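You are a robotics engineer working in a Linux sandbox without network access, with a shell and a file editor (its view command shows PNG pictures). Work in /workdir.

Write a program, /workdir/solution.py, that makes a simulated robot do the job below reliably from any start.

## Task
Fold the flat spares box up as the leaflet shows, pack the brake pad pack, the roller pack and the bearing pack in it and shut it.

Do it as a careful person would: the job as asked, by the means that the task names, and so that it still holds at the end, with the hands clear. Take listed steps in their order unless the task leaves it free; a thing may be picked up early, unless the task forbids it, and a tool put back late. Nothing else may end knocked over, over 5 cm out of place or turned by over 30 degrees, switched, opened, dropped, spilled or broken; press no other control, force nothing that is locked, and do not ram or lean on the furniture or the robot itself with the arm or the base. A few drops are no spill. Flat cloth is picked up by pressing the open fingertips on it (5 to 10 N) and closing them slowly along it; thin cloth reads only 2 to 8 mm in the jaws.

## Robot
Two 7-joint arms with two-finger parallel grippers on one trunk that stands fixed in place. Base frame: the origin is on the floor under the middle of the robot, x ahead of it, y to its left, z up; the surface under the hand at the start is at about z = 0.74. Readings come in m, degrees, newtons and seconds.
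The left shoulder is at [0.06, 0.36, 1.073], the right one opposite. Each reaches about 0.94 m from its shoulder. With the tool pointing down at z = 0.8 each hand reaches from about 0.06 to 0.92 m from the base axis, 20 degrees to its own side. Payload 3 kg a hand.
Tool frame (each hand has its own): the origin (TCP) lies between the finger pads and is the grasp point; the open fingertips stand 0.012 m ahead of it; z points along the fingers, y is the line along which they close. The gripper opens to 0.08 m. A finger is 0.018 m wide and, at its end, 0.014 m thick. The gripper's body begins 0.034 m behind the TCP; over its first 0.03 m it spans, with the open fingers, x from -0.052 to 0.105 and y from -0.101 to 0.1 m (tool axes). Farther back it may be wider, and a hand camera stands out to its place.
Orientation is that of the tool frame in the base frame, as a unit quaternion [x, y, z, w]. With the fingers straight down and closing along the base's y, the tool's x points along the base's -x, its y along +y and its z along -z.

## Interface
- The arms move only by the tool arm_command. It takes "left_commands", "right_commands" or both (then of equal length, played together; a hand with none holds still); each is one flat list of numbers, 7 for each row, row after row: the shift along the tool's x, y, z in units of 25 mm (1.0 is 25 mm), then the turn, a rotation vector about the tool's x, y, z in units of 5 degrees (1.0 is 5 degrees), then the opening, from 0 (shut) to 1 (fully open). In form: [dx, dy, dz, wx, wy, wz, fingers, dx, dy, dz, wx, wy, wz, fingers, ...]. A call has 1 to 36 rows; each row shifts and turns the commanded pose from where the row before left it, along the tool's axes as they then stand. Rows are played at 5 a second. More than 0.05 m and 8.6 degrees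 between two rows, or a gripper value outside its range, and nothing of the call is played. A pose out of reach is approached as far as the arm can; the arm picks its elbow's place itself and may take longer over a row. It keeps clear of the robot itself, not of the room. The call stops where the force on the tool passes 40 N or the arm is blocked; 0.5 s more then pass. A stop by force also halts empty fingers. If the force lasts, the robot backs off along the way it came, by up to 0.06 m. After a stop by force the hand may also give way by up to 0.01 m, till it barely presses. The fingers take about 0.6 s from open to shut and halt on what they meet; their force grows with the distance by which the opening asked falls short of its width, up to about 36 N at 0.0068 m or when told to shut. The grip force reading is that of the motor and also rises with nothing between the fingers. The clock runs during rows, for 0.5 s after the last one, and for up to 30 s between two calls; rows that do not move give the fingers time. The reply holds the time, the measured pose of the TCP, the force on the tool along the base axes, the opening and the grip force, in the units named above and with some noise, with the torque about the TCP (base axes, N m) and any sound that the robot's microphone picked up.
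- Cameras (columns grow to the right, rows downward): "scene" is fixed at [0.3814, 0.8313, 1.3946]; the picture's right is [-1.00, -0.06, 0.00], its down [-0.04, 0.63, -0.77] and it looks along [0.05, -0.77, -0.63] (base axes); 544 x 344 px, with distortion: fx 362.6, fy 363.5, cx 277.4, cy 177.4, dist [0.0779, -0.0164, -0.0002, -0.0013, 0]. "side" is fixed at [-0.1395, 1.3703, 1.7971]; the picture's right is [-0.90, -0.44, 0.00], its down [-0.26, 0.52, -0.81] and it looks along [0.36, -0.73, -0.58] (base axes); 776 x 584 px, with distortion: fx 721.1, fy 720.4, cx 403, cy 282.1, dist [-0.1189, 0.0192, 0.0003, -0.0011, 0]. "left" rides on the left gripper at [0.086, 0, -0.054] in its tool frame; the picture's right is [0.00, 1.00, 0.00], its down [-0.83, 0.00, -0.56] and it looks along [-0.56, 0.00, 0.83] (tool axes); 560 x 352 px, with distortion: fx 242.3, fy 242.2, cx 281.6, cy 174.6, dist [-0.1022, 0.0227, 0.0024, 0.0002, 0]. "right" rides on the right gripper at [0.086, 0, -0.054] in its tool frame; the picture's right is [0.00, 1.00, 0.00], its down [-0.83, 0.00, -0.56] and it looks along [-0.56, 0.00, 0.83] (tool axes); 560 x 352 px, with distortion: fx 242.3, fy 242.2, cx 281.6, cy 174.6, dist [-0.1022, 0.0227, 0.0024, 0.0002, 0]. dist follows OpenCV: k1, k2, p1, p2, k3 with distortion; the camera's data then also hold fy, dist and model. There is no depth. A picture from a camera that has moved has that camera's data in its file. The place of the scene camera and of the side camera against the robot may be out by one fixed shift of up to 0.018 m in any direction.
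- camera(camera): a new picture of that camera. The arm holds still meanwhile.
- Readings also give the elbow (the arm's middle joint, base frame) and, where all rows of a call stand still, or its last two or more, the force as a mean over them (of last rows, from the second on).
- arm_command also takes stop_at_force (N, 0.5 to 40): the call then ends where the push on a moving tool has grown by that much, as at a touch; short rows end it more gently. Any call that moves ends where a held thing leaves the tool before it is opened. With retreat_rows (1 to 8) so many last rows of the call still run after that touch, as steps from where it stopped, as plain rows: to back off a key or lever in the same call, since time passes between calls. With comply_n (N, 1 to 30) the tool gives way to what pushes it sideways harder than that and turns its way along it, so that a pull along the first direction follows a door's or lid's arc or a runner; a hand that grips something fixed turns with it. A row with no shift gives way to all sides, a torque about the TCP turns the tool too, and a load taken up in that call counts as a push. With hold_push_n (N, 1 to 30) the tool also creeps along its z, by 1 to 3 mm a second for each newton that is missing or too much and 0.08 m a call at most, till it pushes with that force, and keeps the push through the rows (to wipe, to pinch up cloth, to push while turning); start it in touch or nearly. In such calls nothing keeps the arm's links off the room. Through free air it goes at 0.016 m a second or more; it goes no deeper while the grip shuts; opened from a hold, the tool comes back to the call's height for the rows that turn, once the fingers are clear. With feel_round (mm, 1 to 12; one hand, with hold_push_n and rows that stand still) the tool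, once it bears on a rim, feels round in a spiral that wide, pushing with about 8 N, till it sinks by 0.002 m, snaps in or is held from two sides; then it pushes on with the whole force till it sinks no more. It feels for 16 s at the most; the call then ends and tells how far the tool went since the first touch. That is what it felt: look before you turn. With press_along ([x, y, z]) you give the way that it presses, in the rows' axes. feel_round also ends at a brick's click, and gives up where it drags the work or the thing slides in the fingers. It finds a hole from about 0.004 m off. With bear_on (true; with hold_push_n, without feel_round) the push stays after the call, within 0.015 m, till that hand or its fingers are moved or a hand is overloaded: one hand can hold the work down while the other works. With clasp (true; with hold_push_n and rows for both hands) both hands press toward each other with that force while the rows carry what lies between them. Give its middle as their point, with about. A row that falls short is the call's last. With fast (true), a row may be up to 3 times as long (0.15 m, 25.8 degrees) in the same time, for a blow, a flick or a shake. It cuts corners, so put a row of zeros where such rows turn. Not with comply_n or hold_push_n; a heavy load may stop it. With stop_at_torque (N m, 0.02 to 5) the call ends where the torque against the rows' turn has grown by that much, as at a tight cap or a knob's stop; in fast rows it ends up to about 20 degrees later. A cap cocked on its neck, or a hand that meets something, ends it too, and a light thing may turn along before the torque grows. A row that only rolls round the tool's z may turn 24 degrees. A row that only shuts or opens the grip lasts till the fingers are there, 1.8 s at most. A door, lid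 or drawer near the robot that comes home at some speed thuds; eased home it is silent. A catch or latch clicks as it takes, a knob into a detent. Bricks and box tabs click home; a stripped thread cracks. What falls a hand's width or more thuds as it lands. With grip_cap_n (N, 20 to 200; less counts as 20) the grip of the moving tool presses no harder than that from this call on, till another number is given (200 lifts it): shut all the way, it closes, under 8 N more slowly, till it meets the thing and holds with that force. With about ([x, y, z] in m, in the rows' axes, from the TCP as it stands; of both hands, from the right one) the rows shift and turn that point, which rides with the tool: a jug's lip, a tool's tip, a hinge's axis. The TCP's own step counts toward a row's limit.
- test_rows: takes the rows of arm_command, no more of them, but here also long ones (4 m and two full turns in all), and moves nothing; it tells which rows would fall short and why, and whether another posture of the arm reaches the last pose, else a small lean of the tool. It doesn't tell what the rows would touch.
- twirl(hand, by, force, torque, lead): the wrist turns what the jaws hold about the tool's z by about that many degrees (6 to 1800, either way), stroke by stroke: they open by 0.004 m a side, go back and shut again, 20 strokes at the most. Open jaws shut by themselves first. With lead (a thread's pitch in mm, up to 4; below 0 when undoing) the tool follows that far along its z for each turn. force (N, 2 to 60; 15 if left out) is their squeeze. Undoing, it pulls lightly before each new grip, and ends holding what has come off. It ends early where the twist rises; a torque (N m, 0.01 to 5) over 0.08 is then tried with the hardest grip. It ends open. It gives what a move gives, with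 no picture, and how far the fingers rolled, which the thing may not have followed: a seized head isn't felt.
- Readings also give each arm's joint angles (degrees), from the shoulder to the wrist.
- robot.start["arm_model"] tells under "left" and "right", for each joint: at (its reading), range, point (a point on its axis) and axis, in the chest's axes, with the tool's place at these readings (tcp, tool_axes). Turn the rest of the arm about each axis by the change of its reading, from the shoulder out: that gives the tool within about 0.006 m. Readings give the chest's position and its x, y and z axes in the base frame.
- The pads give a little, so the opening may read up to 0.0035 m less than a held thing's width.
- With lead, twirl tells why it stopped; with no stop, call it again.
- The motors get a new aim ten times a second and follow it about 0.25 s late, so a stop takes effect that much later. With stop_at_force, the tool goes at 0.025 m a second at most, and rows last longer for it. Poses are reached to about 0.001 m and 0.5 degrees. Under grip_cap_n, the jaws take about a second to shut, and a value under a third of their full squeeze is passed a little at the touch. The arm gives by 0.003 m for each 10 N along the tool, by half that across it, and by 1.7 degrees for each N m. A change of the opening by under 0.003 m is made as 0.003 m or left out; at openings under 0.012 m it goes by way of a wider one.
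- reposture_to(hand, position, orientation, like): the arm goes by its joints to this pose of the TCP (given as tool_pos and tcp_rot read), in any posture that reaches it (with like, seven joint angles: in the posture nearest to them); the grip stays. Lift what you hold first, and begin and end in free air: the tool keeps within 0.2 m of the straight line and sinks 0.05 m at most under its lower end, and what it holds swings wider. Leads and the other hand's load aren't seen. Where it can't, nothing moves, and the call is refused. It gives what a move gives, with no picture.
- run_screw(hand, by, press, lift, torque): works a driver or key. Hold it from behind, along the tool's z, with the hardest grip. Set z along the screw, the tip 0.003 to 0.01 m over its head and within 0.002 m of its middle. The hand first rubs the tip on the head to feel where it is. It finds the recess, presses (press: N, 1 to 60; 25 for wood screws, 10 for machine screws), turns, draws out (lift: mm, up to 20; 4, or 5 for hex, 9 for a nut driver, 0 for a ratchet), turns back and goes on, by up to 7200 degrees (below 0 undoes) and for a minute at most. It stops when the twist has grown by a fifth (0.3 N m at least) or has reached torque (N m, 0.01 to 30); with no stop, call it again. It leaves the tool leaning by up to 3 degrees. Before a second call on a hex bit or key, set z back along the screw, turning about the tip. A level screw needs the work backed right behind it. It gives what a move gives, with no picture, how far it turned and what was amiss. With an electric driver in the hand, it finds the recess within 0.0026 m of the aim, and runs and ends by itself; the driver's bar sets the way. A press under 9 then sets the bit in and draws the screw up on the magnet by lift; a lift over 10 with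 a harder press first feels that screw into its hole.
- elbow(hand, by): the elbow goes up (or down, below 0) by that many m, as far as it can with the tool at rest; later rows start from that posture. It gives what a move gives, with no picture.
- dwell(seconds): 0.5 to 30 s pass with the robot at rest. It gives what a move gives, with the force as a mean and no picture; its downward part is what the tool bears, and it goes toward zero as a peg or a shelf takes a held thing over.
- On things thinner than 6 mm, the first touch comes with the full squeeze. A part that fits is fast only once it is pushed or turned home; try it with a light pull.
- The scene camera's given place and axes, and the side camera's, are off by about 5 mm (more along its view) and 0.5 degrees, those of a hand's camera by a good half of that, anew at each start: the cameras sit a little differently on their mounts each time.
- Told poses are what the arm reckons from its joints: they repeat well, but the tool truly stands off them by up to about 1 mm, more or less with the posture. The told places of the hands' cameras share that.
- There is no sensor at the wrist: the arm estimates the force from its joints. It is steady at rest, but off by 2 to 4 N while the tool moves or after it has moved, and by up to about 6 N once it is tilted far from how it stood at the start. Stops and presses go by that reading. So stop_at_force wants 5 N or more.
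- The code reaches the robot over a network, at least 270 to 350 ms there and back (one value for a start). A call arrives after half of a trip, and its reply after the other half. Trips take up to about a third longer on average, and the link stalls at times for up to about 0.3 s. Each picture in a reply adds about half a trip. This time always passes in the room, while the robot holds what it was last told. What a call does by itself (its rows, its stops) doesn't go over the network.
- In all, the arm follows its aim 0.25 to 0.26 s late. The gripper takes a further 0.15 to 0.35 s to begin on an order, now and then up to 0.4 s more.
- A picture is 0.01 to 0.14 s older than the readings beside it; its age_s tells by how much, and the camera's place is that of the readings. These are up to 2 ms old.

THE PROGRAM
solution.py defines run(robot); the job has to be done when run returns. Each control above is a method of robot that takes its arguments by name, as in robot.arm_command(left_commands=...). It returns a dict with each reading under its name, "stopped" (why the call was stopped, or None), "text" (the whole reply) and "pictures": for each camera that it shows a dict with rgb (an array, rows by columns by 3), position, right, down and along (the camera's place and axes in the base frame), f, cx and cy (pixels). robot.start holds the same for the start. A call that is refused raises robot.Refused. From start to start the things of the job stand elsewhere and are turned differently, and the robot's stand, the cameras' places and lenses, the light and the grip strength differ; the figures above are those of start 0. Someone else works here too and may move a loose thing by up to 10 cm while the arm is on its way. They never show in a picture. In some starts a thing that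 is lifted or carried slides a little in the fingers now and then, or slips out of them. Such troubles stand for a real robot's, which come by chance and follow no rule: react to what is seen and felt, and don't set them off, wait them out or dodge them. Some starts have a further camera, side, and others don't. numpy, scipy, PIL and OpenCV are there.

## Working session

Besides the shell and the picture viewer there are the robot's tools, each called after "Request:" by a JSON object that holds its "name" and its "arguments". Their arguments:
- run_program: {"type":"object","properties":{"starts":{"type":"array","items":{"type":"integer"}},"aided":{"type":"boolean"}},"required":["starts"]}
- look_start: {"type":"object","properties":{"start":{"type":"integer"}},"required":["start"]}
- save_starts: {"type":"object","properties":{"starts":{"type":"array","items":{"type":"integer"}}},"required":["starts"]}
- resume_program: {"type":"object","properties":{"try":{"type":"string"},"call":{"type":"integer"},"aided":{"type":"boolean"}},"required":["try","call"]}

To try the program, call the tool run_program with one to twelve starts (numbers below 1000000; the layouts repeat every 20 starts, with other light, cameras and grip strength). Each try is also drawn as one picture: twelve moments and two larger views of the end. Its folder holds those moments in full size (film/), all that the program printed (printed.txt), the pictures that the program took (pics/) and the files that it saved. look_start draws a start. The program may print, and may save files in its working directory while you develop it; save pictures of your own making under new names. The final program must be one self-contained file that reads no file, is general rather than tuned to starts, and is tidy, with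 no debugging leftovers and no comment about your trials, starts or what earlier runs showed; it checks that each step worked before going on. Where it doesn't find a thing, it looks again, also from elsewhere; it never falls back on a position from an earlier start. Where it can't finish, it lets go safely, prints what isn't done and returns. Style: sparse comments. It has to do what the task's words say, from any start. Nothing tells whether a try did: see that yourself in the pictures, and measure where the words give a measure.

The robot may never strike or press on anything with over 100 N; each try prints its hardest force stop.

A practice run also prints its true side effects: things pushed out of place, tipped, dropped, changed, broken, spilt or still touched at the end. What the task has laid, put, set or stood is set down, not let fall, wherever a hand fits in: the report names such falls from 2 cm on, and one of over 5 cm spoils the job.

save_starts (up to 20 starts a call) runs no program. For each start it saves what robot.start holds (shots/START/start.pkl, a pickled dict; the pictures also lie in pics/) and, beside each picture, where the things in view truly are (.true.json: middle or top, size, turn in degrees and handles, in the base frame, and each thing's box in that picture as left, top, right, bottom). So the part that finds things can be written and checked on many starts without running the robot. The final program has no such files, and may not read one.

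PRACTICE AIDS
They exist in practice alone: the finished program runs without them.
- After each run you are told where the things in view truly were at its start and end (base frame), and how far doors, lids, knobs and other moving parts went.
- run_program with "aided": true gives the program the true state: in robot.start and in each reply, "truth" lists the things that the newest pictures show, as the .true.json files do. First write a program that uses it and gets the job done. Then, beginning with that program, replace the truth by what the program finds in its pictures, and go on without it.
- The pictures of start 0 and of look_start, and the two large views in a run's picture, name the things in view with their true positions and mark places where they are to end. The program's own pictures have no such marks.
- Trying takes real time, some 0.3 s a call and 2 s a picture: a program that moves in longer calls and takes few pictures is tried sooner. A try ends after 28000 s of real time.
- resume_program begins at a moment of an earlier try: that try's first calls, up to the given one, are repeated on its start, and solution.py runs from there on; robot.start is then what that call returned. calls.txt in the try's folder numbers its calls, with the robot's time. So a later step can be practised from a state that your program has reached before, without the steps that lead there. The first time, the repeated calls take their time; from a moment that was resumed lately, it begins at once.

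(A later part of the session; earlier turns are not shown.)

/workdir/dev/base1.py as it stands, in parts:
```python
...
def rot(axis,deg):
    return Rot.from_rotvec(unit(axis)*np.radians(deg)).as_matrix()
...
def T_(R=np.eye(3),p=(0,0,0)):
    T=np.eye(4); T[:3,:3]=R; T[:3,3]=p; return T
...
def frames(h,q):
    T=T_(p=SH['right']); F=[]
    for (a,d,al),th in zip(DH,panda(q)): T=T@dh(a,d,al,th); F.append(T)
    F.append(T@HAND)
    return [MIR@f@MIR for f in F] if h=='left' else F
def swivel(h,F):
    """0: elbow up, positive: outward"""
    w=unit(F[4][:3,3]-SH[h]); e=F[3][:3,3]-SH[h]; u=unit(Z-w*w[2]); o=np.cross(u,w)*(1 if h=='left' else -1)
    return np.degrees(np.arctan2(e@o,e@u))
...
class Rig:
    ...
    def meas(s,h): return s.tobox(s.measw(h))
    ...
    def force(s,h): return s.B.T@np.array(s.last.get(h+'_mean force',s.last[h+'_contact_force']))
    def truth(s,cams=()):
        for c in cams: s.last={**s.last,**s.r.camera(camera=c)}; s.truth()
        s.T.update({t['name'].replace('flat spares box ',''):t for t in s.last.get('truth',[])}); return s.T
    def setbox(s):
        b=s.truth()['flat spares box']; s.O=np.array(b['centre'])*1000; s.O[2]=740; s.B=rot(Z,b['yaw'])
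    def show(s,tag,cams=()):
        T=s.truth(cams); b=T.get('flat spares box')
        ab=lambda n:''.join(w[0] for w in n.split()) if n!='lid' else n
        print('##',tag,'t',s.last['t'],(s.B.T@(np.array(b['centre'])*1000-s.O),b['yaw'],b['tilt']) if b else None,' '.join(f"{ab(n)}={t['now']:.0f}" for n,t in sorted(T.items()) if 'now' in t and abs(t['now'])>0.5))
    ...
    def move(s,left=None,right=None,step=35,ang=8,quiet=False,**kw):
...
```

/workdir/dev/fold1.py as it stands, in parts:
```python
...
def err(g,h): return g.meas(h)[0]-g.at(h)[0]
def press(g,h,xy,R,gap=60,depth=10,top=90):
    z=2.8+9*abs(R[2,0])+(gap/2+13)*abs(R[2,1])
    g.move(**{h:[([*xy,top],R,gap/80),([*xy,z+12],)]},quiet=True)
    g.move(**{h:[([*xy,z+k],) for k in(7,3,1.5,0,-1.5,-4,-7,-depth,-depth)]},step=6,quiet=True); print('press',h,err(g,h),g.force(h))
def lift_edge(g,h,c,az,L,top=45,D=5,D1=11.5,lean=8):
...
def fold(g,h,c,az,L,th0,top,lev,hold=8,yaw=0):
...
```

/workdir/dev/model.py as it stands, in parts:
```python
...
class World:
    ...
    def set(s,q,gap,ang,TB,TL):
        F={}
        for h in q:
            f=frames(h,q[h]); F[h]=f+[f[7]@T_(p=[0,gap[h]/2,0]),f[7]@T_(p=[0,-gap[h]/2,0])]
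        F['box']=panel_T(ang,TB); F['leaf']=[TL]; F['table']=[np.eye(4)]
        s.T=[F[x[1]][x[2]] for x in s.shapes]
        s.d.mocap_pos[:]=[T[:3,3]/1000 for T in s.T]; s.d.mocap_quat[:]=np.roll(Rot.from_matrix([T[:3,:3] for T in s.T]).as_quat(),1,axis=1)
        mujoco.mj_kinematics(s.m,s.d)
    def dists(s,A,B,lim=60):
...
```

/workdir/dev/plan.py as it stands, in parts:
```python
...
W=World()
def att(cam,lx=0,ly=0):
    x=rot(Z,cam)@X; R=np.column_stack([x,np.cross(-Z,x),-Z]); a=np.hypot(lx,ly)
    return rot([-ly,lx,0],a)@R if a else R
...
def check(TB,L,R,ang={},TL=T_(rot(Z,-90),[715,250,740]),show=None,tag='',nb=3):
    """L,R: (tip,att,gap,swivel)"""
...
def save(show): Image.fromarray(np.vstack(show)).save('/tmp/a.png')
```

Request:
{"name": "resume_program", "arguments": {"try": "027_start2", "call": 25, "aided": true}}

```text
start 2: the program ran to its end; ended at 188 s after 34 calls; force stops 0; side effects: none; picture: runs/028_start2/film.png
truly, at the start (base frame, m): flat spares box middle [0.449, 0.109, 0.741], turned -1.0 degrees; brake pad pack middle [0.438, -0.238, 0.75], turned -107.0 degrees; flat spares box inside top [0.449, 0.111, 0.743], turned -1.0 degrees; roller pack middle [0.619, -0.097, 0.75], turned -84.0 degrees; bearing pack middle [0.553, -0.288, 0.749], turned -136.0 degrees; leaflet middle [0.822, 0.07, 0.873], turned -86.0 degrees; flat spares box right side middle [0.568, 0.108, 0.741], turned to 0.0 degrees (shut 90.0, open 0.0); flat spares box right back ear middle [0.569, 0.221, 0.741], turned to 0.0 degrees (shut 90.0, open 0.0); flat spares box right front ear middle [0.566, -0.004, 0.741], turned to -0.0 degrees (shut 90.0, open 0.0); flat spares box right lid wing middle [0.559, 0.333, 0.741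], turned to 0.0 degrees (shut 90.0, open 0.0); flat spares box inner wall middle [0.448, -0.063, 0.741], turned to -0.0 degrees (shut 90.0, open 0.0); flat spares box back wall middle [0.451, 0.223, 0.741], turned to -0.0 degrees (shut 90.0, open 0.0); flat spares box wall top middle [0.448, -0.034, 0.741], turned to -0.0 degrees (shut 90.0, open 0.0); flat spares box front wall middle [0.448, -0.004, 0.741], turned to -0.0 degrees (shut 90.0, open 0.0); flat spares box lid middle [0.452, 0.331, 0.741], turned to 0.0 degrees (shut 90.0, open 0.0); flat spares box left front ear middle [0.33, -0.002, 0.741], turned to -0.0 degrees (shut 90.0, open 0.0)
truly, at the end (base frame, m): flat spares box middle [0.448, 0.111, 0.742], turned 0.0 degrees; brake pad pack middle [0.438, -0.238, 0.75], turned -107.0 degrees; flat spares box inside top [0.448, 0.113, 0.743], turned 0.0 degrees; roller pack middle [0.619, -0.097, 0.75], turned -84.0 degrees; bearing pack middle [0.553, -0.288, 0.749], turned -136.0 degrees; flat spares box wall top middle [0.448, -0.032, 0.742], turned to -0.1 degrees (shut 90.0, open 0.0); flat spares box inner wall middle [0.448, -0.061, 0.742], turned to 0.1 degrees (shut 90.0, open 0.0); flat spares box right front ear middle [0.516, 0.03, 0.773], turned to 93.1 degrees (shut 90.0, open 0.0); flat spares box front wall middle [0.448, -0.002, 0.742], turned to 0.0 degrees (shut 90.0, open 0.0); flat spares box back wall middle [0.447, 0.224, 0.742], turned to -0.1 degrees (shut 90.0, open 0.0); flat spares box right back ear middle [0.515, 0.192, 0.773], turned to 94.8 degrees (shut 90.0, open 0.0); flat spares box left back ear middle [0.379, 0.192, 0.773], turned to 93.5 degrees (shut 90.0, open 0.0); flat spares box left front ear middle [0.38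, 0.031, 0.773], turned to 96.0 degrees (shut 90.0, open 0.0); flat spares box lid middle [0.446, 0.332, 0.741], turned to 0.0 degrees (shut 90.0, open 0.0); flat spares box right lid wing middle [0.554, 0.336, 0.742], turned to 0.2 degrees (shut 90.0, open 0.0); flat spares box left lid wing middle [0.339, 0.335, 0.742], turned to 0.2 degrees (shut 90.0, open 0.0)
truly, parts that move: flat spares box right side turns from 90 (shut) to 0 (open) degrees: 0 at the start, 0 to 140.6 on the way, 79.5 at the end; flat spares box right back ear turns from 90 (shut) to 0 (open) degrees: 0 at the start, -12.4 to 160.1 on the way, 94.8 at the end; flat spares box right front ear turns from 90 (shut) to 0 (open) degrees: -0 at the start, -12.4 to 159.3 on the way, 93.1 at the end; flat spares box right lid wing turns from 90 (shut) to 0 (open) degrees: 0 at the start, 0 to 0.2 on the way, 0.2 at the end; flat spares box inner wall turns from 90 (shut) to 0 (open) degrees: -0 at the start, -0 to 0.1 on the way, 0.1 at the end; flat spares box back wall turns from 90 (shut) to 0 (open) degrees: -0 at the start, -0.2 to 0.2 on the way, -0.1 at the end; flat spares box wall top turns from 90 (shut) to 0 (open) degrees: -0 at the start, -0.1 to -0 on the way, -0.1 at the end; flat spares box front wall turns from 90 (shut) to 0 (open) degrees: -0 at the start, -0 to -0 on the way, 0 at the end
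## start t 86.8 (array([447., 111., 741.]), 0.0, 0) lbe=-1 lfe=-1 ls=83 rbe=-1 rfe=-1 rs=83
## look t 91.4 (array([0., 0., 1.]), 0.0, 0) lbe=-1 lfe=-1 ls=83 rbe=-1 rfe=-1 rs=83
press right [-0.4  0.1  7.8] [-0.4 -4.4 21.4]
## swung t 103.5 (array([0., 0., 2.]), 0.0, 0) lbe=-1 lfe=-1 ls=83 rbe=136 rfe=-1 rs=83
## pinched -1.3 t 112.3 (array([0., 0., 2.]), 0.0, 0) lbe=-1 lfe=-1 ls=83 rbe=160 rfe=-1 rs=86
## ear t 116.1 (array([0., 0., 2.]), 0.0, 0) lbe=-1 lfe=-1 ls=83 rbe=95 rfe=-1 rs=80
## swung t 124.8 (array([0., 0., 2.]), 0.0, 0) lbe=137 lfe=-1 ls=83 rbe=95 rfe=-1 rs=80
## pinched 0.0 t 134.2 (array([0., 0., 1.]), 0.0, 0) lbe=159 lfe=-1 ls=82 rbe=95 rfe=-1 rs=80
## ear t 137.8 (array([0., 0., 2.]), 0.0, 0) lbe=94 lfe=-1 ls=79 rbe=95 rfe=-1 rs=80
press left [0.4 0.  7.9] [-5.  -1.1 25.7]
## swung t 151.4 (array([0., 0., 2.]), 0.0, 0) lbe=94 lfe=-1 ls=79 rbe=95 rfe=138 rs=82
## pinched 0.0 t 160.8 (array([0., 0., 2.]), 0.0, 0) lbe=94 lfe=-1 ls=79 rbe=95 rfe=159 rs=81
## ear t 164.4 (array([0., 0., 2.]), 0.0, 0) lbe=94 lfe=-1 ls=79 rbe=95 rfe=93 rs=80
## swung t 172.2 (array([1., 0., 1.]), 0.0, 0) lbe=94 lfe=140 ls=83 rbe=95 rfe=93 rs=80
## pinched -1.6 t 181.0 (array([1., 0., 2.]), 0.0, 0) lbe=94 lfe=162 ls=81 rbe=95 rfe=93 rs=80
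## ear t 185.4 (array([1., 0., 2.]), 0.0, 0) lbe=94 lfe=96 ls=78 rbe=95 rfe=93 rs=80
## end t 187.4 (array([0., 0., 2.]), 0.0, 0) lbe=94 lfe=96 ls=78 rbe=95 rfe=93 rs=80
```

```bash
cd /workdir; ls runs/028_start2/pics | grep png; tail -4 runs/028_start2/calls.txt; cat > dev/mont.py <<'E'
import sys,glob,numpy as np
from PIL import Image
fs=sys.argv[2:]; n=int(sys.argv[1]); ims=[Image.open(f).convert('RGB').resize((560,352)) for f in fs]
while len(ims)%n: ims.append(Image.new('RGB',(560,352)))
Image.fromarray(np.vstack([np.hstack([np.array(i) for i in ims[k:k+n]]) for k in range(0,len(ims),n)])).save('/tmp/a.png')
E
python3 dev/mont.py 2 $(ls runs/028_start2/pics/*_{left,right}.png | sort | tail -6)
```

```text
038_left.png
039_right.png
041_side.png
043_left.png
044_right.png
082_left.png
083_right.png
56 185.4 s arm_command
57 187.4 s arm_command
58 187.7 s camera
59 188.2 s camera
```

View /tmp/a.png

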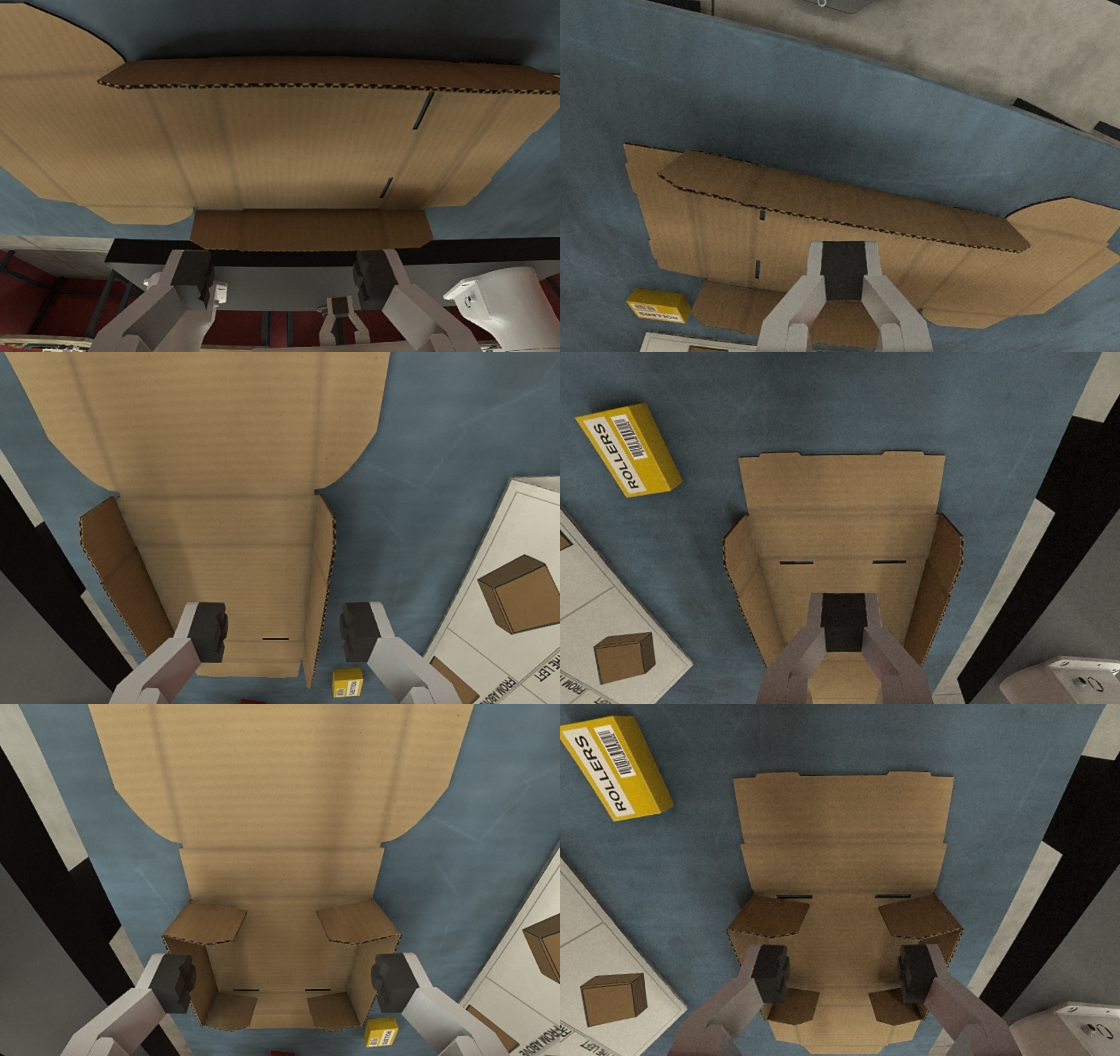

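```bash
cd /workdir; cat > /tmp/p.py <<'E'
exec(open('/workdir/dev/plan.py').read())
def toe(P,az,lean):
    o=rot(Z,az)@X; R=att(az,*(-o[:2]*lean)); return np.array(P,float)+9*R[:,0],R
A=dict(ls=82,rs=82,lbe=94,rbe=94,lfe=92,rfe=92); sh=[]
for xc in(375,480):
  TB=T_(p=[xc,70,740]); TL=T_(rot(Z,-90),[xc+225+96,200,740]); Hd=([12,48,8],att(0,5,18),0,55)
  check(TB,Hd,(*toe([0,-80,100],-90,-12),0,40),dict(A,fw=90,wt=3,iw=3),TL,tag=f'{xc} up',nb=2)
  for az in(-172,):
   for tag,yc,z,gap,b in[('A',-190,75,60,0),('B',-77,60,60,90),('C',-70,31,37,135),('D',-83,13.5,9,180)]:
    check(TB,Hd,([-60,yc,z],att(az,-6,0),gap,40),dict(A,fw=90 if b else 50,wt=b/2,iw=b/2),TL,tag=f'{xc} {az} {tag}',nb=2,show=sh if tag=='B' and xc==480 else None)
save(sh)
E
python3 /tmp/p.py
```

```text
375 up qL [ -52   62   59  145  -87   32 -100] qR [-37  42  72 144 -67  32  -1]
    arms [(43.7, 'l.body', 'r.block'), (46.6, 'l.cable', 'r.block')] env [(20.9, 'l.body', 'E.table')] box [(0.0, 'l.body', 'B.rbe'), (4.5, 'l.cam', 'B.rs')]
375 -172 A qL [ -52   62   59  145  -87   32 -100] qR [-54  40  82 159 -83  42  93]
    arms [] env [(20.9, 'l.body', 'E.table')] box [(0.0, 'l.body', 'B.rbe'), (4.5, 'l.cam', 'B.rs')]
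375 -172 B qL [ -52   62   59  145  -87   32 -100] qR [-23  43  69 144 -78  44 101]
    arms [(31.2, 'l.body', 'r.block'), (40.8, 'l.body', 'r.body')] env [(20.9, 'l.body', 'E.table')] box [(0.0, 'l.body', 'B.rbe'), (4.5, 'l.cam', 'B.rs')]
375 -172 C qL [ -52   62   59  145  -87   32 -100] qR [-16  45  62 141 -82  43 104]
    arms [(17.2, 'l.body', 'r.block'), (28.1, 'l.block', 'r.body')] env [(20.9, 'l.body', 'E.table')] box [(0.0, 'l.body', 'B.rbe'), (4.5, 'l.cam', 'B.rs')]
375 -172 D qL [ -52   62   59  145  -87   32 -100] qR [-16  46  59 142 -86  42 106]
    arms [(29.7, 'l.body', 'r.block'), (33.4, 'l.block', 'r.body')] env [(20.9, 'l.body', 'E.table')] box [(0.0, 'l.body', 'B.rbe'), (2.0, 'r.body', 'B.wt')]
480 up qL [ -47   64   60  131  -72   36 -116] qR [-31  45  64 130 -57  35 -17]
    arms [(43.6, 'l.body', 'r.block'), (46.6, 'l.cable', 'r.block')] env [(20.9, 'l.body', 'E.table')] box [(0.0, 'l.body', 'B.rbe'), (4.5, 'l.cam', 'B.rs')]
480 -172 A qL [ -47   64   60  131  -72   36 -116] qR [-48  42  73 146 -77  43  79]
    arms [] env [(20.9, 'l.body', 'E.table')] box [(0.0, 'l.body', 'B.rbe'), (4.5, 'l.cam', 'B.rs')]
480 -172 B qL [ -47   64   60  131  -72   36 -116] qR [-22  46  63 132 -74  45  87]
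    arms [(31.2, 'l.body', 'r.block'), (40.8, 'l.body', 'r.body')] env [(20.9, 'l.body', 'E.table')] box [(0.0, 'l.body', 'B.rbe'), (4.5, 'l.cam', 'B.rs')]
480 -172 C qL [ -47   64   60  131  -72   36 -116] qR [-17  48  58 130 -77  43  89]
    arms [(17.2, 'l.body', 'r.block'), (28.1, 'l.block', 'r.body')] env [(20.9, 'l.body', 'E.table')] box [(0.0, 'l.body', 'B.rbe'), (4.5, 'l.cam', 'B.rs')]
480 -172 D qL [ -47   64   60  131  -72   36 -116] qR [-17  49  55 131 -80  42  90]
    arms [(29.7, 'l.body', 'r.block'), (33.4, 'l.block', 'r.body')] env [(20.9, 'l.body', 'E.table')] box [(0.0, 'l.body', 'B.rbe'), (2.0, 'r.body', 'B.wt')]
```

```bash
cd /workdir; cat >> dev/fold1.py <<'E'
def front(g):
    press(g,'left',[0,50],att(0,0,15),0,9.5,top=110); g.setbox()
    lev=lift_edge(g,'right',[0,-86.5],-90,112,D=4.5,D1=6.5); g.setbox()
    fold(g,'right',[0,-86.5],-90,112,g.truth()['front wall']['now']-3,94,lev,hold=4); g.setbox()
def roll(g):
    R=att(-172,-6,0); x=-62
    def at(y,z,gap,R=R): return np.array([x,y-gap/2,z]),R,gap/80
    def chain(th,back=0):
        s,k=np.sin(np.radians(th)),np.cos(np.radians(th))
        return at(-86.5-112*k-1.4*s-17.2-back,1.4+112*s-1.4*k-10,60)
    def hem(b,gap=60,R=R):
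        d=lambda a:np.array([np.sin(np.radians(a)),np.cos(np.radians(a))])
        r=43 if b<90 else np.interp(b,[90,150,180],[31,38,41])
        y,z=np.array([-86.5,54.7])+6.7*d(b/2)+r*d(b)+1.4*d(b-90)
        y-=13.5 if b<90 else 0
        return at(y,z,gap or y+88.5,R)
    th=g.truth()['front wall']['now']+2
    p=chain(th,10); g.move(right=[(p[0]+Z*40,R,0.75),p],quiet=True)
    g.move(right=[chain(t) for t in np.linspace(th,88,8)]+[hem(b) for b in(22,35,50,65,80,90)],step=8,quiet=True); g.show('flat'); print(err(g,'right'))
    g.move(left=[([0,50,20],),([30,130,120],)],quiet=True); g.show('holder off')
    R=att(-180)
    g.move(right=[hem(100,60,R),hem(112,60,R),hem(112,0,R),(None,),(None,)],step=5,quiet=True); g.show('112')
    g.move(right=[hem(b,0,R) for b in range(117,171,4)]+[(None,)],step=5,quiet=True); g.show('170'); print(err(g,'right'),g.last['right_finger_gap'],g.last['right_grip_force'])
    g.move(right=[([x,-83.2,13.5],R,0.1),(None,),(None,None,0),(None,),(None,),(None,)],quiet=True); g.show('shut'); print(err(g,'right'),g.last['right_finger_gap'],g.last['right_grip_force'])
    g.move(right=[(None,None,0.3),(None,),(None,),(None,)],quiet=True); g.show('open')
    g.move(right=[([x,-83.2,70],),([-30,-150,130],att(-90))],quiet=True); g.show('up',['left','right'])
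E
cat > /tmp/e.py <<'E'
def run(robot):
    g=Rig(robot); g.show('start',['left','right','side']); g.setbox(); front(g); roll(g)
E
cat dev/base1.py dev/fold1.py /tmp/e.py > solution.py
```

```text
(no output)
```

Request:
{"name": "resume_program", "arguments": {"try": "028_start2", "call": 57, "aided": true}}

```text
start 2: the program crashed; ended at 238 s after 16 calls; force stops 1, the hardest at 50 N; side effects: spares box is still touched; spares box inner is still touched; picture: runs/029_start2/film.png
truly, at the start (base frame, m): flat spares box middle [0.449, 0.109, 0.741], turned -1.0 degrees; brake pad pack middle [0.438, -0.238, 0.75], turned -107.0 degrees; flat spares box inside top [0.449, 0.111, 0.743], turned -1.0 degrees; roller pack middle [0.619, -0.097, 0.75], turned -84.0 degrees; bearing pack middle [0.553, -0.288, 0.749], turned -136.0 degrees; leaflet middle [0.822, 0.07, 0.873], turned -86.0 degrees; flat spares box right side middle [0.568, 0.108, 0.741], turned to 0.0 degrees (shut 90.0, open 0.0); flat spares box right back ear middle [0.569, 0.221, 0.741], turned to 0.0 degrees (shut 90.0, open 0.0); flat spares box right front ear middle [0.566, -0.004, 0.741], turned to -0.0 degrees (shut 90.0, open 0.0); flat spares box right lid wing middle [0.559, 0.333, 0.741], turned to 0.0 degrees (shut 90.0, open 0.0); flat spares box inner wall middle [0.448, -0.063, 0.741], turned to -0.0 degrees (shut 90.0, open 0.0); flat spares box back wall middle [0.451, 0.223, 0.741], turned to -0.0 degrees (shut 90.0, open 0.0); flat spares box wall top middle [0.448, -0.034, 0.741], turned to -0.0 degrees (shut 90.0, open 0.0); flat spares box front wall middle [0.448, -0.004, 0.741], turned to -0.0 degrees (shut 90.0, open 0.0); flat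 spares box lid middle [0.452, 0.331, 0.741], turned to 0.0 degrees (shut 90.0, open 0.0); flat spares box left front ear middle [0.33, -0.002, 0.741], turned to -0.0 degrees (shut 90.0, open 0.0)
truly, at the end (base frame, m): flat spares box middle [0.45, 0.114, 0.741], turned -1.0 degrees; brake pad pack middle [0.438, -0.238, 0.75], turned -107.0 degrees; flat spares box inside top [0.45, 0.116, 0.743], turned -1.0 degrees; roller pack middle [0.619, -0.097, 0.75], turned -84.0 degrees; bearing pack middle [0.553, -0.288, 0.749], turned -136.0 degrees; flat spares box left front ear middle [0.381, 0.039, 0.772], turned to 105.0 degrees (shut 90.0, open 0.0); flat spares box back wall middle [0.451, 0.227, 0.741], turned to 0.1 degrees (shut 90.0, open 0.0); flat spares box wall top middle [0.449, 0.033, 0.797], turned to 46.8 degrees (shut 90.0, open 0.0); flat spares box inner wall middle [0.449, 0.058, 0.812], turned to 9.6 degrees (shut 90.0, open 0.0); flat spares box left back ear middle [0.384, 0.196, 0.773], turned to 93.6 degrees (shut 90.0, open 0.0); flat spares box right back ear middle [0.519, 0.194, 0.773], turned to 94.7 degrees (shut 90.0, open 0.0); flat spares box front wall middle [0.449, 0.029, 0.768], turned to 92.6 degrees (shut 90.0, open 0.0); flat spares box left side middle [0.354, 0.115, 0.768], turned to 80.1 degrees (shut 90.0, open 0.0); flat spares box right side middle [0.546, 0.113, 0.768], turned to 79.1 degrees (shut 90.0, open 0.0); flat spares box right front ear middle [0.517, 0.037, 0.773], turned to 103.4 degrees (shut 90.0, open 0.0); flat spares box lid middle [0.453, 0.335, 0.742], turned to -0.0 degrees (shut 90.0, open 0.0)
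truly, parts that move: flat spares box right side turns from 90 (shut) to 0 (open) degrees: 0 at the start, 0 to 85.9 on the way, 79.1 at the end; flat spares box right back ear turns from 90 (shut) to 0 (open) degrees: 0 at the start, -0.6 to 160.1 on the way, 94.7 at the end; flat spares box right front ear turns from 90 (shut) to 0 (open) degrees: -0 at the start, -0.6 to 159.3 on the way, 103.4 at the end; flat spares box right lid wing turns from 90 (shut) to 0 (open) degrees: 0 at the start, 0 to 0.2 on the way, 0.2 at the end; flat spares box inner wall turns from 90 (shut) to 0 (open) degrees: -0 at the start, -0.5 to 13.1 on the way, 9.6 at the end; flat spares box back wall turns from 90 (shut) to 0 (open) degrees: -0 at the start, -0.2 to 0.2 on the way, 0.1 at the end; flat spares box wall top turns from 90 (shut) to 0 (open) degrees: -0 at the start, -0.1 to 46.9 on the way, 46.8 at the end; flat spares box front wall turns from 90 (shut) to 0 (open) degrees: -0 at the start, -0 to 92.7 on the way, 92.6 at the end
## start t 187.4 (array([448., 111., 742.]), 0.0, 0) lbe=94 lfe=96 rbe=95 rfe=93
press left [-0.1 -0.1  7.8] [-6.2  1.7 23.4]
lift right lev 0.6 3.0817030277204935 0.7101114984716332 [ 0.8 -9.6  3.6] end 1.1
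## top t 206.9 (array([0., 1., 1.]), 0.0, 0) fw=28 iw=13 lbe=94 lfe=96 ls=79 rbe=95 rfe=93 rs=80 wt=21
## set t 209.7 (array([0., 1., 1.]), 0.0, 0) fw=7 lbe=94 lfe=96 ls=79 rbe=95 rfe=93 rs=80 wt=5
## top t 219.0 (array([0., 0., 1.]), 0.0, 0) fw=86 iw=6 lbe=94 lfe=96 ls=80 rbe=95 rfe=93 rs=80 wt=13
[0.3 0.4 0.7] [ 1.3 -0.6 -0.4]
## set t 226.4 (array([0., 0., 1.]), 0.0, 0) fw=48 iw=1 lbe=94 lfe=96 ls=80 rbe=95 rfe=93 rs=80 wt=7
   >> stopped in row 30 (right hand): the force on the tool passed its limit at 50 N (the readings are from after the stop); the commanded pose is now the measured one []
Traceback (most recent call last):
  File "solution.py", line 203, in run
    g=Rig(robot); g.show('start',['left','right','side']); g.setbox(); front(g); roll(g)
                                                                                 ~~~~^^^
  File "solution.py", line 194, in roll
    g.move(right=[chain(t) for t in np.linspace(th,88,8)]+[hem(b) for b in(22,35,50,65,80,90)],step=8,quiet=True); g.show('flat'); print(err(g,'right'))
    ~~~~~~^^^^^^^^^^^^^^^^^^^^^^^^^^^^^^^^^^^^^^^^^^^^^^^^^^^^^^^^^^^^^^^^^^^^^^^^^^^^^^^^^^^^^^^^^^^^^^^^^^^^^^^
  File "solution.py", line 102, in move
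    if 'stop_at_force' not in kw: raise RuntimeError('stopped')
                                  ^^^^^^^^^^^^^^^^^^^^^^^^^^^^^
RuntimeError: stopped
```

```bash
cd /workdir; ls runs/029_start2/film; cat runs/029_start2/calls.txt | tail -18 | tr '\n' ';'; python3 -c "
from PIL import Image
im=Image.open('runs/029_start2/film.png'); print(im.size); im.crop((0,600,1280,1000)).save('/tmp/a.png')"
```

```text
00_85s.png
01_97s.png
02_103s.png
03_120s.png
04_127s.png
05_142s.png
06_151s.png
07_172s.png
08_185s.png
09_207s.png
10_218s.png
11_238s.png
56 185.4 s arm_command;57 187.4 s arm_command;58 187.7 s camera;59 188.2 s camera;60 188.7 s camera;61 193.2 s arm_command;62 195.8 s arm_command;63 198.2 s arm_command;64 200.3 s arm_command;65 203.1 s arm_command;66 206.9 s arm_command;67 209.7 s arm_command;68 217.9 s arm_command;69 219.0 s arm_command;70 223.8 s dwell;71 226.4 s arm_command;72 230.5 s arm_command;73 237.4 s arm_command;(1280, 1000)
```

View /tmp/a.png

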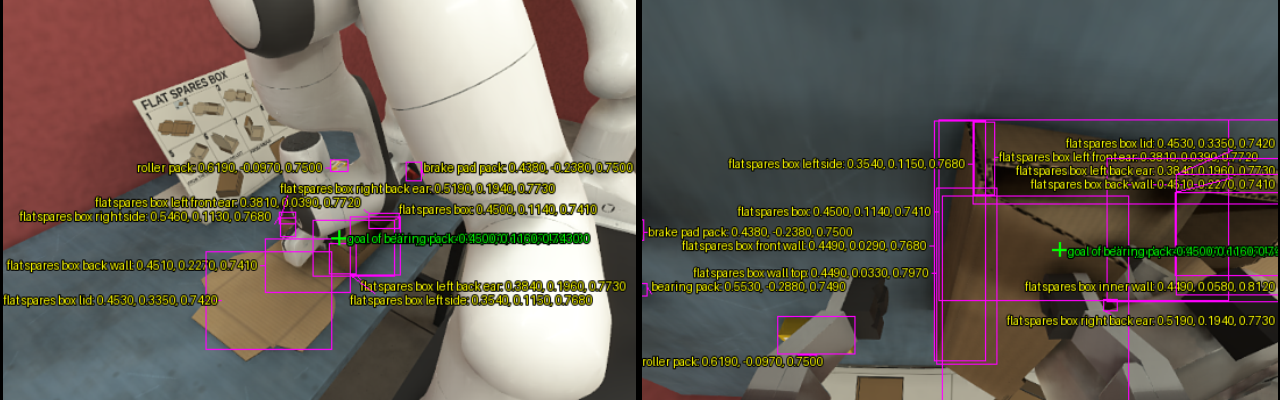

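```bash
cd /workdir; cat > dev/log.py <<'E'
class Logged:
    def __init__(s,robot):
        s._r=robot; s.start=robot.start; s.Refused=robot.Refused; s._f=open('log.pkl','wb'); s._put('start',{},robot.start)
    def _put(s,n,kw,out):
        pickle.dump((n,kw,out),s._f); s._f.flush()
    def __getattr__(s,n):
        def call(**kw):
            out=getattr(s._r,n)(**kw); s._put(n,kw,out); return out
        return call
E
cat > /tmp/e.py <<'E'
def run(robot):
    g=Rig(Logged(robot)); g.show('start',['left','right','side','scene']); print(robot.start['text'])
E
cat dev/base1.py dev/log.py dev/fold1.py /tmp/e.py > solution.py
```

```text
(no output)
```

Request:
{"name": "resume_program", "arguments": {"try": "029_start2", "call": 73, "aided": true}}

```text
start 2: the program ran to its end; ended at 239 s after 4 calls; force stops 1, the hardest at 50 N; side effects: spares box is still touched; spares box inner is still touched; picture: runs/030_start2/film.png
truly, at the start (base frame, m): flat spares box middle [0.449, 0.109, 0.741], turned -1.0 degrees; brake pad pack middle [0.438, -0.238, 0.75], turned -107.0 degrees; flat spares box inside top [0.449, 0.111, 0.743], turned -1.0 degrees; roller pack middle [0.619, -0.097, 0.75], turned -84.0 degrees; bearing pack middle [0.553, -0.288, 0.749], turned -136.0 degrees; leaflet middle [0.822, 0.07, 0.873], turned -86.0 degrees; flat spares box right side middle [0.568, 0.108, 0.741], turned to 0.0 degrees (shut 90.0, open 0.0); flat spares box right back ear middle [0.569, 0.221, 0.741], turned to 0.0 degrees (shut 90.0, open 0.0); flat spares box right front ear middle [0.566, -0.004, 0.741], turned to -0.0 degrees (shut 90.0, open 0.0); flat spares box right lid wing middle [0.559, 0.333, 0.741], turned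 to 0.0 degrees (shut 90.0, open 0.0); flat spares box inner wall middle [0.448, -0.063, 0.741], turned to -0.0 degrees (shut 90.0, open 0.0); flat spares box back wall middle [0.451, 0.223, 0.741], turned to -0.0 degrees (shut 90.0, open 0.0); flat spares box wall top middle [0.448, -0.034, 0.741], turned to -0.0 degrees (shut 90.0, open 0.0); flat spares box front wall middle [0.448, -0.004, 0.741], turned to -0.0 degrees (shut 90.0, open 0.0); flat spares box lid middle [0.452, 0.331, 0.741], turned to 0.0 degrees (shut 90.0, open 0.0); flat spares box left front ear middle [0.33, -0.002, 0.741], turned to -0.0 degrees (shut 90.0, open 0.0)
truly, at the end (base frame, m): flat spares box middle [0.45, 0.114, 0.741], turned -1.0 degrees; brake pad pack middle [0.438, -0.238, 0.75], turned -107.0 degrees; flat spares box inside top [0.45, 0.116, 0.743], turned -1.0 degrees; roller pack middle [0.619, -0.097, 0.75], turned -84.0 degrees; bearing pack middle [0.553, -0.288, 0.749], turned -136.0 degrees; flat spares box left front ear middle [0.381, 0.037, 0.772], turned to 101.1 degrees (shut 90.0, open 0.0); flat spares box back wall middle [0.451, 0.227, 0.741], turned to 0.1 degrees (shut 90.0, open 0.0); flat spares box wall top middle [0.449, 0.032, 0.797], turned to 49.1 degrees (shut 90.0, open 0.0); flat spares box inner wall middle [0.449, 0.058, 0.811], turned to 12.3 degrees (shut 90.0, open 0.0); flat spares box left back ear middle [0.384, 0.196, 0.773], turned to 93.6 degrees (shut 90.0, open 0.0); flat spares box right back ear middle [0.519, 0.194, 0.773], turned to 94.7 degrees (shut 90.0, open 0.0); flat spares box front wall middle [0.449, 0.028, 0.768], turned to 91.9 degrees (shut 90.0, open 0.0); flat spares box left side middle [0.354, 0.115, 0.768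], turned to 80.3 degrees (shut 90.0, open 0.0); flat spares box right side middle [0.546, 0.113, 0.768], turned to 79.5 degrees (shut 90.0, open 0.0); flat spares box right front ear middle [0.517, 0.036, 0.773], turned to 102.3 degrees (shut 90.0, open 0.0); flat spares box lid middle [0.453, 0.335, 0.742], turned to -0.1 degrees (shut 90.0, open 0.0)
truly, parts that move: flat spares box right side turns from 90 (shut) to 0 (open) degrees: 0 at the start, 0 to 79.5 on the way, 79.5 at the end; flat spares box right back ear turns from 90 (shut) to 0 (open) degrees: 0 at the start, 0 to 94.8 on the way, 94.7 at the end; flat spares box right front ear turns from 90 (shut) to 0 (open) degrees: -0 at the start, -0 to 103.6 on the way, 102.3 at the end; flat spares box right lid wing turns from 90 (shut) to 0 (open) degrees: 0 at the start, 0 to 0.2 on the way, 0.2 at the end; flat spares box inner wall turns from 90 (shut) to 0 (open) degrees: -0 at the start, -0.5 to 13.1 on the way, 12.3 at the end; flat spares box back wall turns from 90 (shut) to 0 (open) degrees: -0 at the start, -0.1 to 0.2 on the way, 0.1 at the end; flat spares box wall top turns from 90 (shut) to 0 (open) degrees: -0 at the start, -0.1 to 49.1 on the way, 49.1 at the end; flat spares box front wall turns from 90 (shut) to 0 (open) degrees: -0 at the start, -0 to 92.7 on the way, 91.9 at the end
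## start t 237.4 (array([450., 114., 741.]), -1.0, 0) fw=92 iw=12 lbe=94 lfe=101 ls=80 rbe=95 rfe=102 rs=80 wt=49
t: 237.4
left_tool_pos: [0.4506, 0.1663, 0.7573]
left_tcp_rot: [0.992, -0.004, 0.002, 0.125]
left_contact_force: [-0.5, 2.0, 4.5]
left_torque: [0.13, -0.13, 0.04]
left_finger_gap: 0.0
left_grip_force: 22.2
left_joint angles: [-15.0, 30.2, 30.0, 148.7, -21.1, 1.7, -148.2]
left_elbow: [0.2841, 0.3781, 1.3098]
right_tool_pos: [0.3859, 0.0275, 0.8307]
right_tcp_rot: [-0.071, 0.996, 0.022, 0.051]
right_contact_force: [0.1, -8.1, 8.0]
right_torque: [0.19, 0.14, 0.03]
right_finger_gap: 0.0588
right_grip_force: 0.0
right_joint angles: [-21.8, 47.3, 67.9, 133.4, -74.2, 45.9, 91.0]
right_elbow: [0.3239, -0.3828, 1.2638]
right joints allow a turn about the tool's z of: [120.0, -300.0]
chest position: [0.0003, 0.0008, 1.0729]
chest axes: [[1.0, 0.0002, -0.0003], [-0.0002, 1.0, -0.0005], [0.0003, 0.0005, 1.0]]
stops so far: 1, the hardest at 50 N
stopped in row 30 (right hand): the force on the tool passed its limit at 50 N (the readings are from after the stop); the commanded pose is now the measured one
```

```bash
cd /workdir; cat > /tmp/p.py <<'E'
exec(open('/workdir/dev/plan.py').read())
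TB=T_(rot(Z,-1),[450,114,740]); TL=T_(rot(Z,-90),[822,70,740])
q={'left':np.array([-15.0, 30.2, 30.0, 148.7, -21.1, 1.7, -148.2]),'right':np.array([-21.8, 47.3, 67.9, 133.4, -74.2, 45.9, 91.0])}
W.set(q,{'left':0,'right':59},dict(fw=92,iw=12,lbe=94,lfe=101,ls=80,rbe=95,rfe=102,rs=80,wt=49),TB,TL)
print(W.dists('l','r',80)[:4]); print(W.dists('lr','B',15)[:8]); print(swivel('left',frames('left',q['left'])))
E
python3 /tmp/p.py; ls runs/030_start2 runs/030_start2/pics; python3 dev/mont.py 2 $(ls runs/030_start2/pics/*.png | sort | tail -4)
```

```text
[(16.9, 'l.w5', 'r.cable'), (17.1, 'l.w5', 'r.body'), (29.4, 'l.body', 'r.body'), (30.1, 'l.plate', 'r.body')]
[(0.0, 'l.body', 'B.iw'), (0.0, 'l.f2', 'B.base'), (0.1, 'l.block', 'B.lbe'), (2.0, 'r.f1', 'B.iw'), (2.7, 'l.f1', 'B.base'), (4.2, 'l.cam', 'B.rbe'), (4.2, 'l.cam', 'B.rs'), (13.8, 'l.body', 'B.lbe')]
15.632116148241558
runs/030_start2:
calls.txt
film
film.png
log.pkl
pics
printed.txt
solution.py

runs/030_start2/pics:
106_left.json
106_left.png
107_right.json
107_right.png
108_side.json
108_side.png
109_scene.json
109_scene.png
```

View /tmp/a.png

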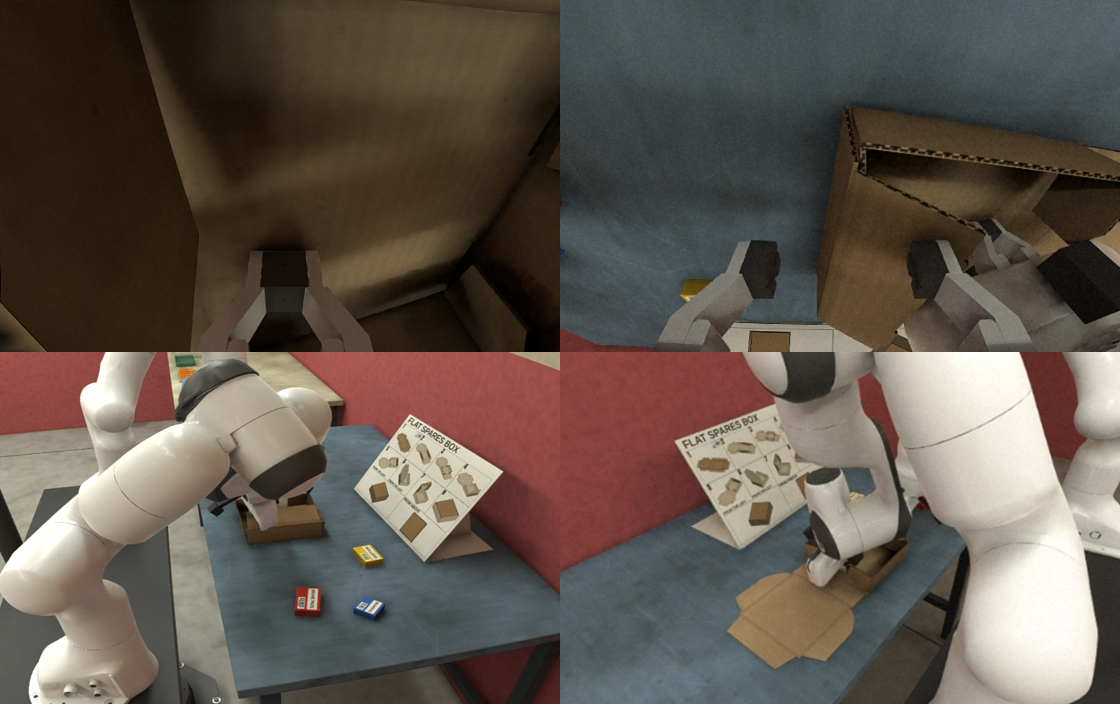

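```bash
cd /workdir; python3 - <<'E'
s=open('dev/fold1.py').read()
s=s.replace("    R=att(-172,-6,0); x=-62\n","""    R=att(-180); x=0
    g.move(left=[(g.meas('left')[0]+[0,0,10],),([0,60,110],),([0,165,110],att(90,0,10),0.95)],quiet=True); press(g,'left',[0,165],att(90,0,10),76,8); g.setbox()
""")
s=s.replace("""    g.move(left=[([0,50,20],),([30,130,120],)],quiet=True); g.show('holder off')\n""","")
s=s.replace("press(g,'left',[0,50],att(0,0,15),0,9.5,top=110)","press(g,'left',[0,35],att(0,0,6),0,9.5,top=110)")
open('dev/fold1.py','w').write(s)
E
cat > /tmp/e.py <<'E'
def run(robot):
    g=Rig(Logged(robot)); g.show('start',['left','right','side']); g.setbox()
    g.cmd['left']=(g.cmd['left'][0]-[0,0,7.8],g.cmd['left'][1]); roll(g)
E
cat dev/base1.py dev/log.py dev/fold1.py /tmp/e.py > solution.py
```

```text
(no output)
```

Request:
{"name": "resume_program", "arguments": {"try": "029_start2", "call": 71, "aided": true}}

```text
start 2: the program crashed; ended at 251 s after 10 calls; force stops 1, the hardest at 49 N; side effects: spares box inner is still touched; spares box lid is still touched; picture: runs/031_start2/film.png
truly, at the start (base frame, m): flat spares box middle [0.449, 0.109, 0.741], turned -1.0 degrees; brake pad pack middle [0.438, -0.238, 0.75], turned -107.0 degrees; flat spares box inside top [0.449, 0.111, 0.743], turned -1.0 degrees; roller pack middle [0.619, -0.097, 0.75], turned -84.0 degrees; bearing pack middle [0.553, -0.288, 0.749], turned -136.0 degrees; leaflet middle [0.822, 0.07, 0.873], turned -86.0 degrees; flat spares box right side middle [0.568, 0.108, 0.741], turned to 0.0 degrees (shut 90.0, open 0.0); flat spares box right back ear middle [0.569, 0.221, 0.741], turned to 0.0 degrees (shut 90.0, open 0.0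); flat spares box right front ear middle [0.566, -0.004, 0.741], turned to -0.0 degrees (shut 90.0, open 0.0); flat spares box right lid wing middle [0.559, 0.333, 0.741], turned to 0.0 degrees (shut 90.0, open 0.0); flat spares box inner wall middle [0.448, -0.063, 0.741], turned to -0.0 degrees (shut 90.0, open 0.0); flat spares box back wall middle [0.451, 0.223, 0.741], turned to -0.0 degrees (shut 90.0, open 0.0); flat spares box wall top middle [0.448, -0.034, 0.741], turned to -0.0 degrees (shut 90.0, open 0.0); flat spares box front wall middle [0.448, -0.004, 0.741], turned to -0.0 degrees (shut 90.0, open 0.0); flat spares box lid middle [0.452, 0.331, 0.741], turned to 0.0 degrees (shut 90.0, open 0.0); flat spares box left front ear middle [0.33, -0.002, 0.741], turned to -0.0 degrees (shut 90.0, open 0.0)
truly, at the end (base frame, m): flat spares box middle [0.448, 0.114, 0.741], turned 0.0 degrees; brake pad pack middle [0.438, -0.238, 0.75], turned -107.0 degrees; flat spares box inside top [0.448, 0.115, 0.743], turned 0.0 degrees; roller pack middle [0.619, -0.097, 0.75], turned -84.0 degrees; bearing pack middle [0.553, -0.288, 0.749], turned -136.0 degrees; flat spares box wall top middle [0.449, 0.031, 0.797], turned to 53.0 degrees (shut 90.0, open 0.0); flat spares box inner wall middle [0.449, 0.06, 0.795], turned to 42.2 degrees (shut 90.0, open 0.0); flat spares box front wall middle [0.449, 0.028, 0.768], turned to 91.4 degrees (shut 90.0, open 0.0); flat spares box back wall middle [0.448, 0.227, 0.741], turned to -0.0 degrees (shut 90.0, open 0.0); flat spares box lid middle [0.447, 0.335, 0.741], turned to 0.0 degrees (shut 90.0, open 0.0); flat spares box right front ear middle [0.514, 0.038, 0.771], turned to 103.8 degrees (shut 90.0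, open 0.0); flat spares box left front ear middle [0.383, 0.037, 0.771], turned to 104.1 degrees (shut 90.0, open 0.0); flat spares box left back ear middle [0.383, 0.195, 0.771], turned to 93.5 degrees (shut 90.0, open 0.0); flat spares box right back ear middle [0.513, 0.195, 0.771], turned to 94.7 degrees (shut 90.0, open 0.0); flat spares box left lid wing middle [0.34, 0.338, 0.742], turned to 0.3 degrees (shut 90.0, open 0.0); flat spares box right side middle [0.542, 0.114, 0.768], turned to 84.4 degrees (shut 90.0, open 0.0)
truly, parts that move: flat spares box right side turns from 90 (shut) to 0 (open) degrees: 0 at the start, 0 to 84.5 on the way, 84.4 at the end; flat spares box right back ear turns from 90 (shut) to 0 (open) degrees: 0 at the start, 0 to 94.8 on the way, 94.7 at the end; flat spares box right front ear turns from 90 (shut) to 0 (open) degrees: -0 at the start, -0 to 111.3 on the way, 103.8 at the end; flat spares box right lid wing turns from 90 (shut) to 0 (open) degrees: 0 at the start, 0 to 0.2 on the way, 0.2 at the end; flat spares box inner wall turns from 90 (shut) to 0 (open) degrees: -0 at the start, -0.5 to 45.8 on the way, 42.2 at the end; flat spares box back wall turns from 90 (shut) to 0 (open) degrees: -0 at the start, -0.1 to 0.2 on the way, -0 at the end; flat spares box wall top turns from 90 (shut) to 0 (open) degrees: -0 at the start, -0.1 to 53 on the way, 53 at the end; flat spares box front wall turns from 90 (shut) to 0 (open) degrees: -0 at the start, -0 to 93.5 on the way, 91.4 at the end
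## start t 226.4 (array([448., 112., 741.]), 0.0, 0) fw=48 iw=1 lbe=94 lfe=96 ls=80 rbe=95 rfe=93 rs=80 wt=7
press left [-2.2 -0.1  8.4] [-5.8 -0.7 28.4]
## flat t 246.5 (array([0., 0., 1.]), 0.0, 0) fw=94 iw=28 lbe=94 lfe=111 ls=80 rbe=95 rfe=111 rs=80 wt=51
[ 0.5 -0.5  3.1]
## 112 t 249.1 (array([0., 0., 1.]), 0.0, 0) fw=92 iw=46 lbe=94 lfe=111 ls=80 rbe=95 rfe=111 rs=84 wt=48
   >> stopped in row 4 (right hand): the force on the tool passed its limit at 49 N (the readings are from after the stop); the commanded pose is now the measured one []
Traceback (most recent call last):
  File "solution.py", line 213, in run
    g.cmd['left']=(g.cmd['left'][0]-[0,0,7.8],g.cmd['left'][1]); roll(g)
                                                                 ~~~~^^^
  File "solution.py", line 207, in roll
    g.move(right=[hem(b,0,R) for b in range(117,171,4)]+[(None,)],step=5,quiet=True); g.show('170'); print(err(g,'right'),g.last['right_finger_gap'],g.last['right_grip_force'])
    ~~~~~~^^^^^^^^^^^^^^^^^^^^^^^^^^^^^^^^^^^^^^^^^^^^^^^^^^^^^^^^^^^^^^^^^^^^^^^^^^
  File "solution.py", line 102, in move
    if 'stop_at_force' not in kw: raise RuntimeError('stopped')
                                  ^^^^^^^^^^^^^^^^^^^^^^^^^^^^^
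RuntimeError: stopped
```

```bash
cd /workdir; python3 - <<'E'
s=open('dev/fold1.py').read()
s=s.replace("""([0,165,110],att(90,0,10),0.95)],quiet=True); press(g,'left',[0,165],att(90,0,10),76,8); g.setbox()
""","""([0,100,110],att(90,0,10),1)],quiet=True); g.setbox()
    g.move(left=[([0,82,80],att(90,0,15),1),([0,82,66],)],quiet=True); g.move(left=[([0,82,48],),(None,)],step=2.5,quiet=True); print(err(g,'left'),g.force('left')); g.show('ears down',['right']); g.setbox()
""")
open('dev/fold1.py','w').write(s)
E
cat dev/base1.py dev/log.py dev/fold1.py /tmp/e.py > solution.py
```

```text
(no output)
```

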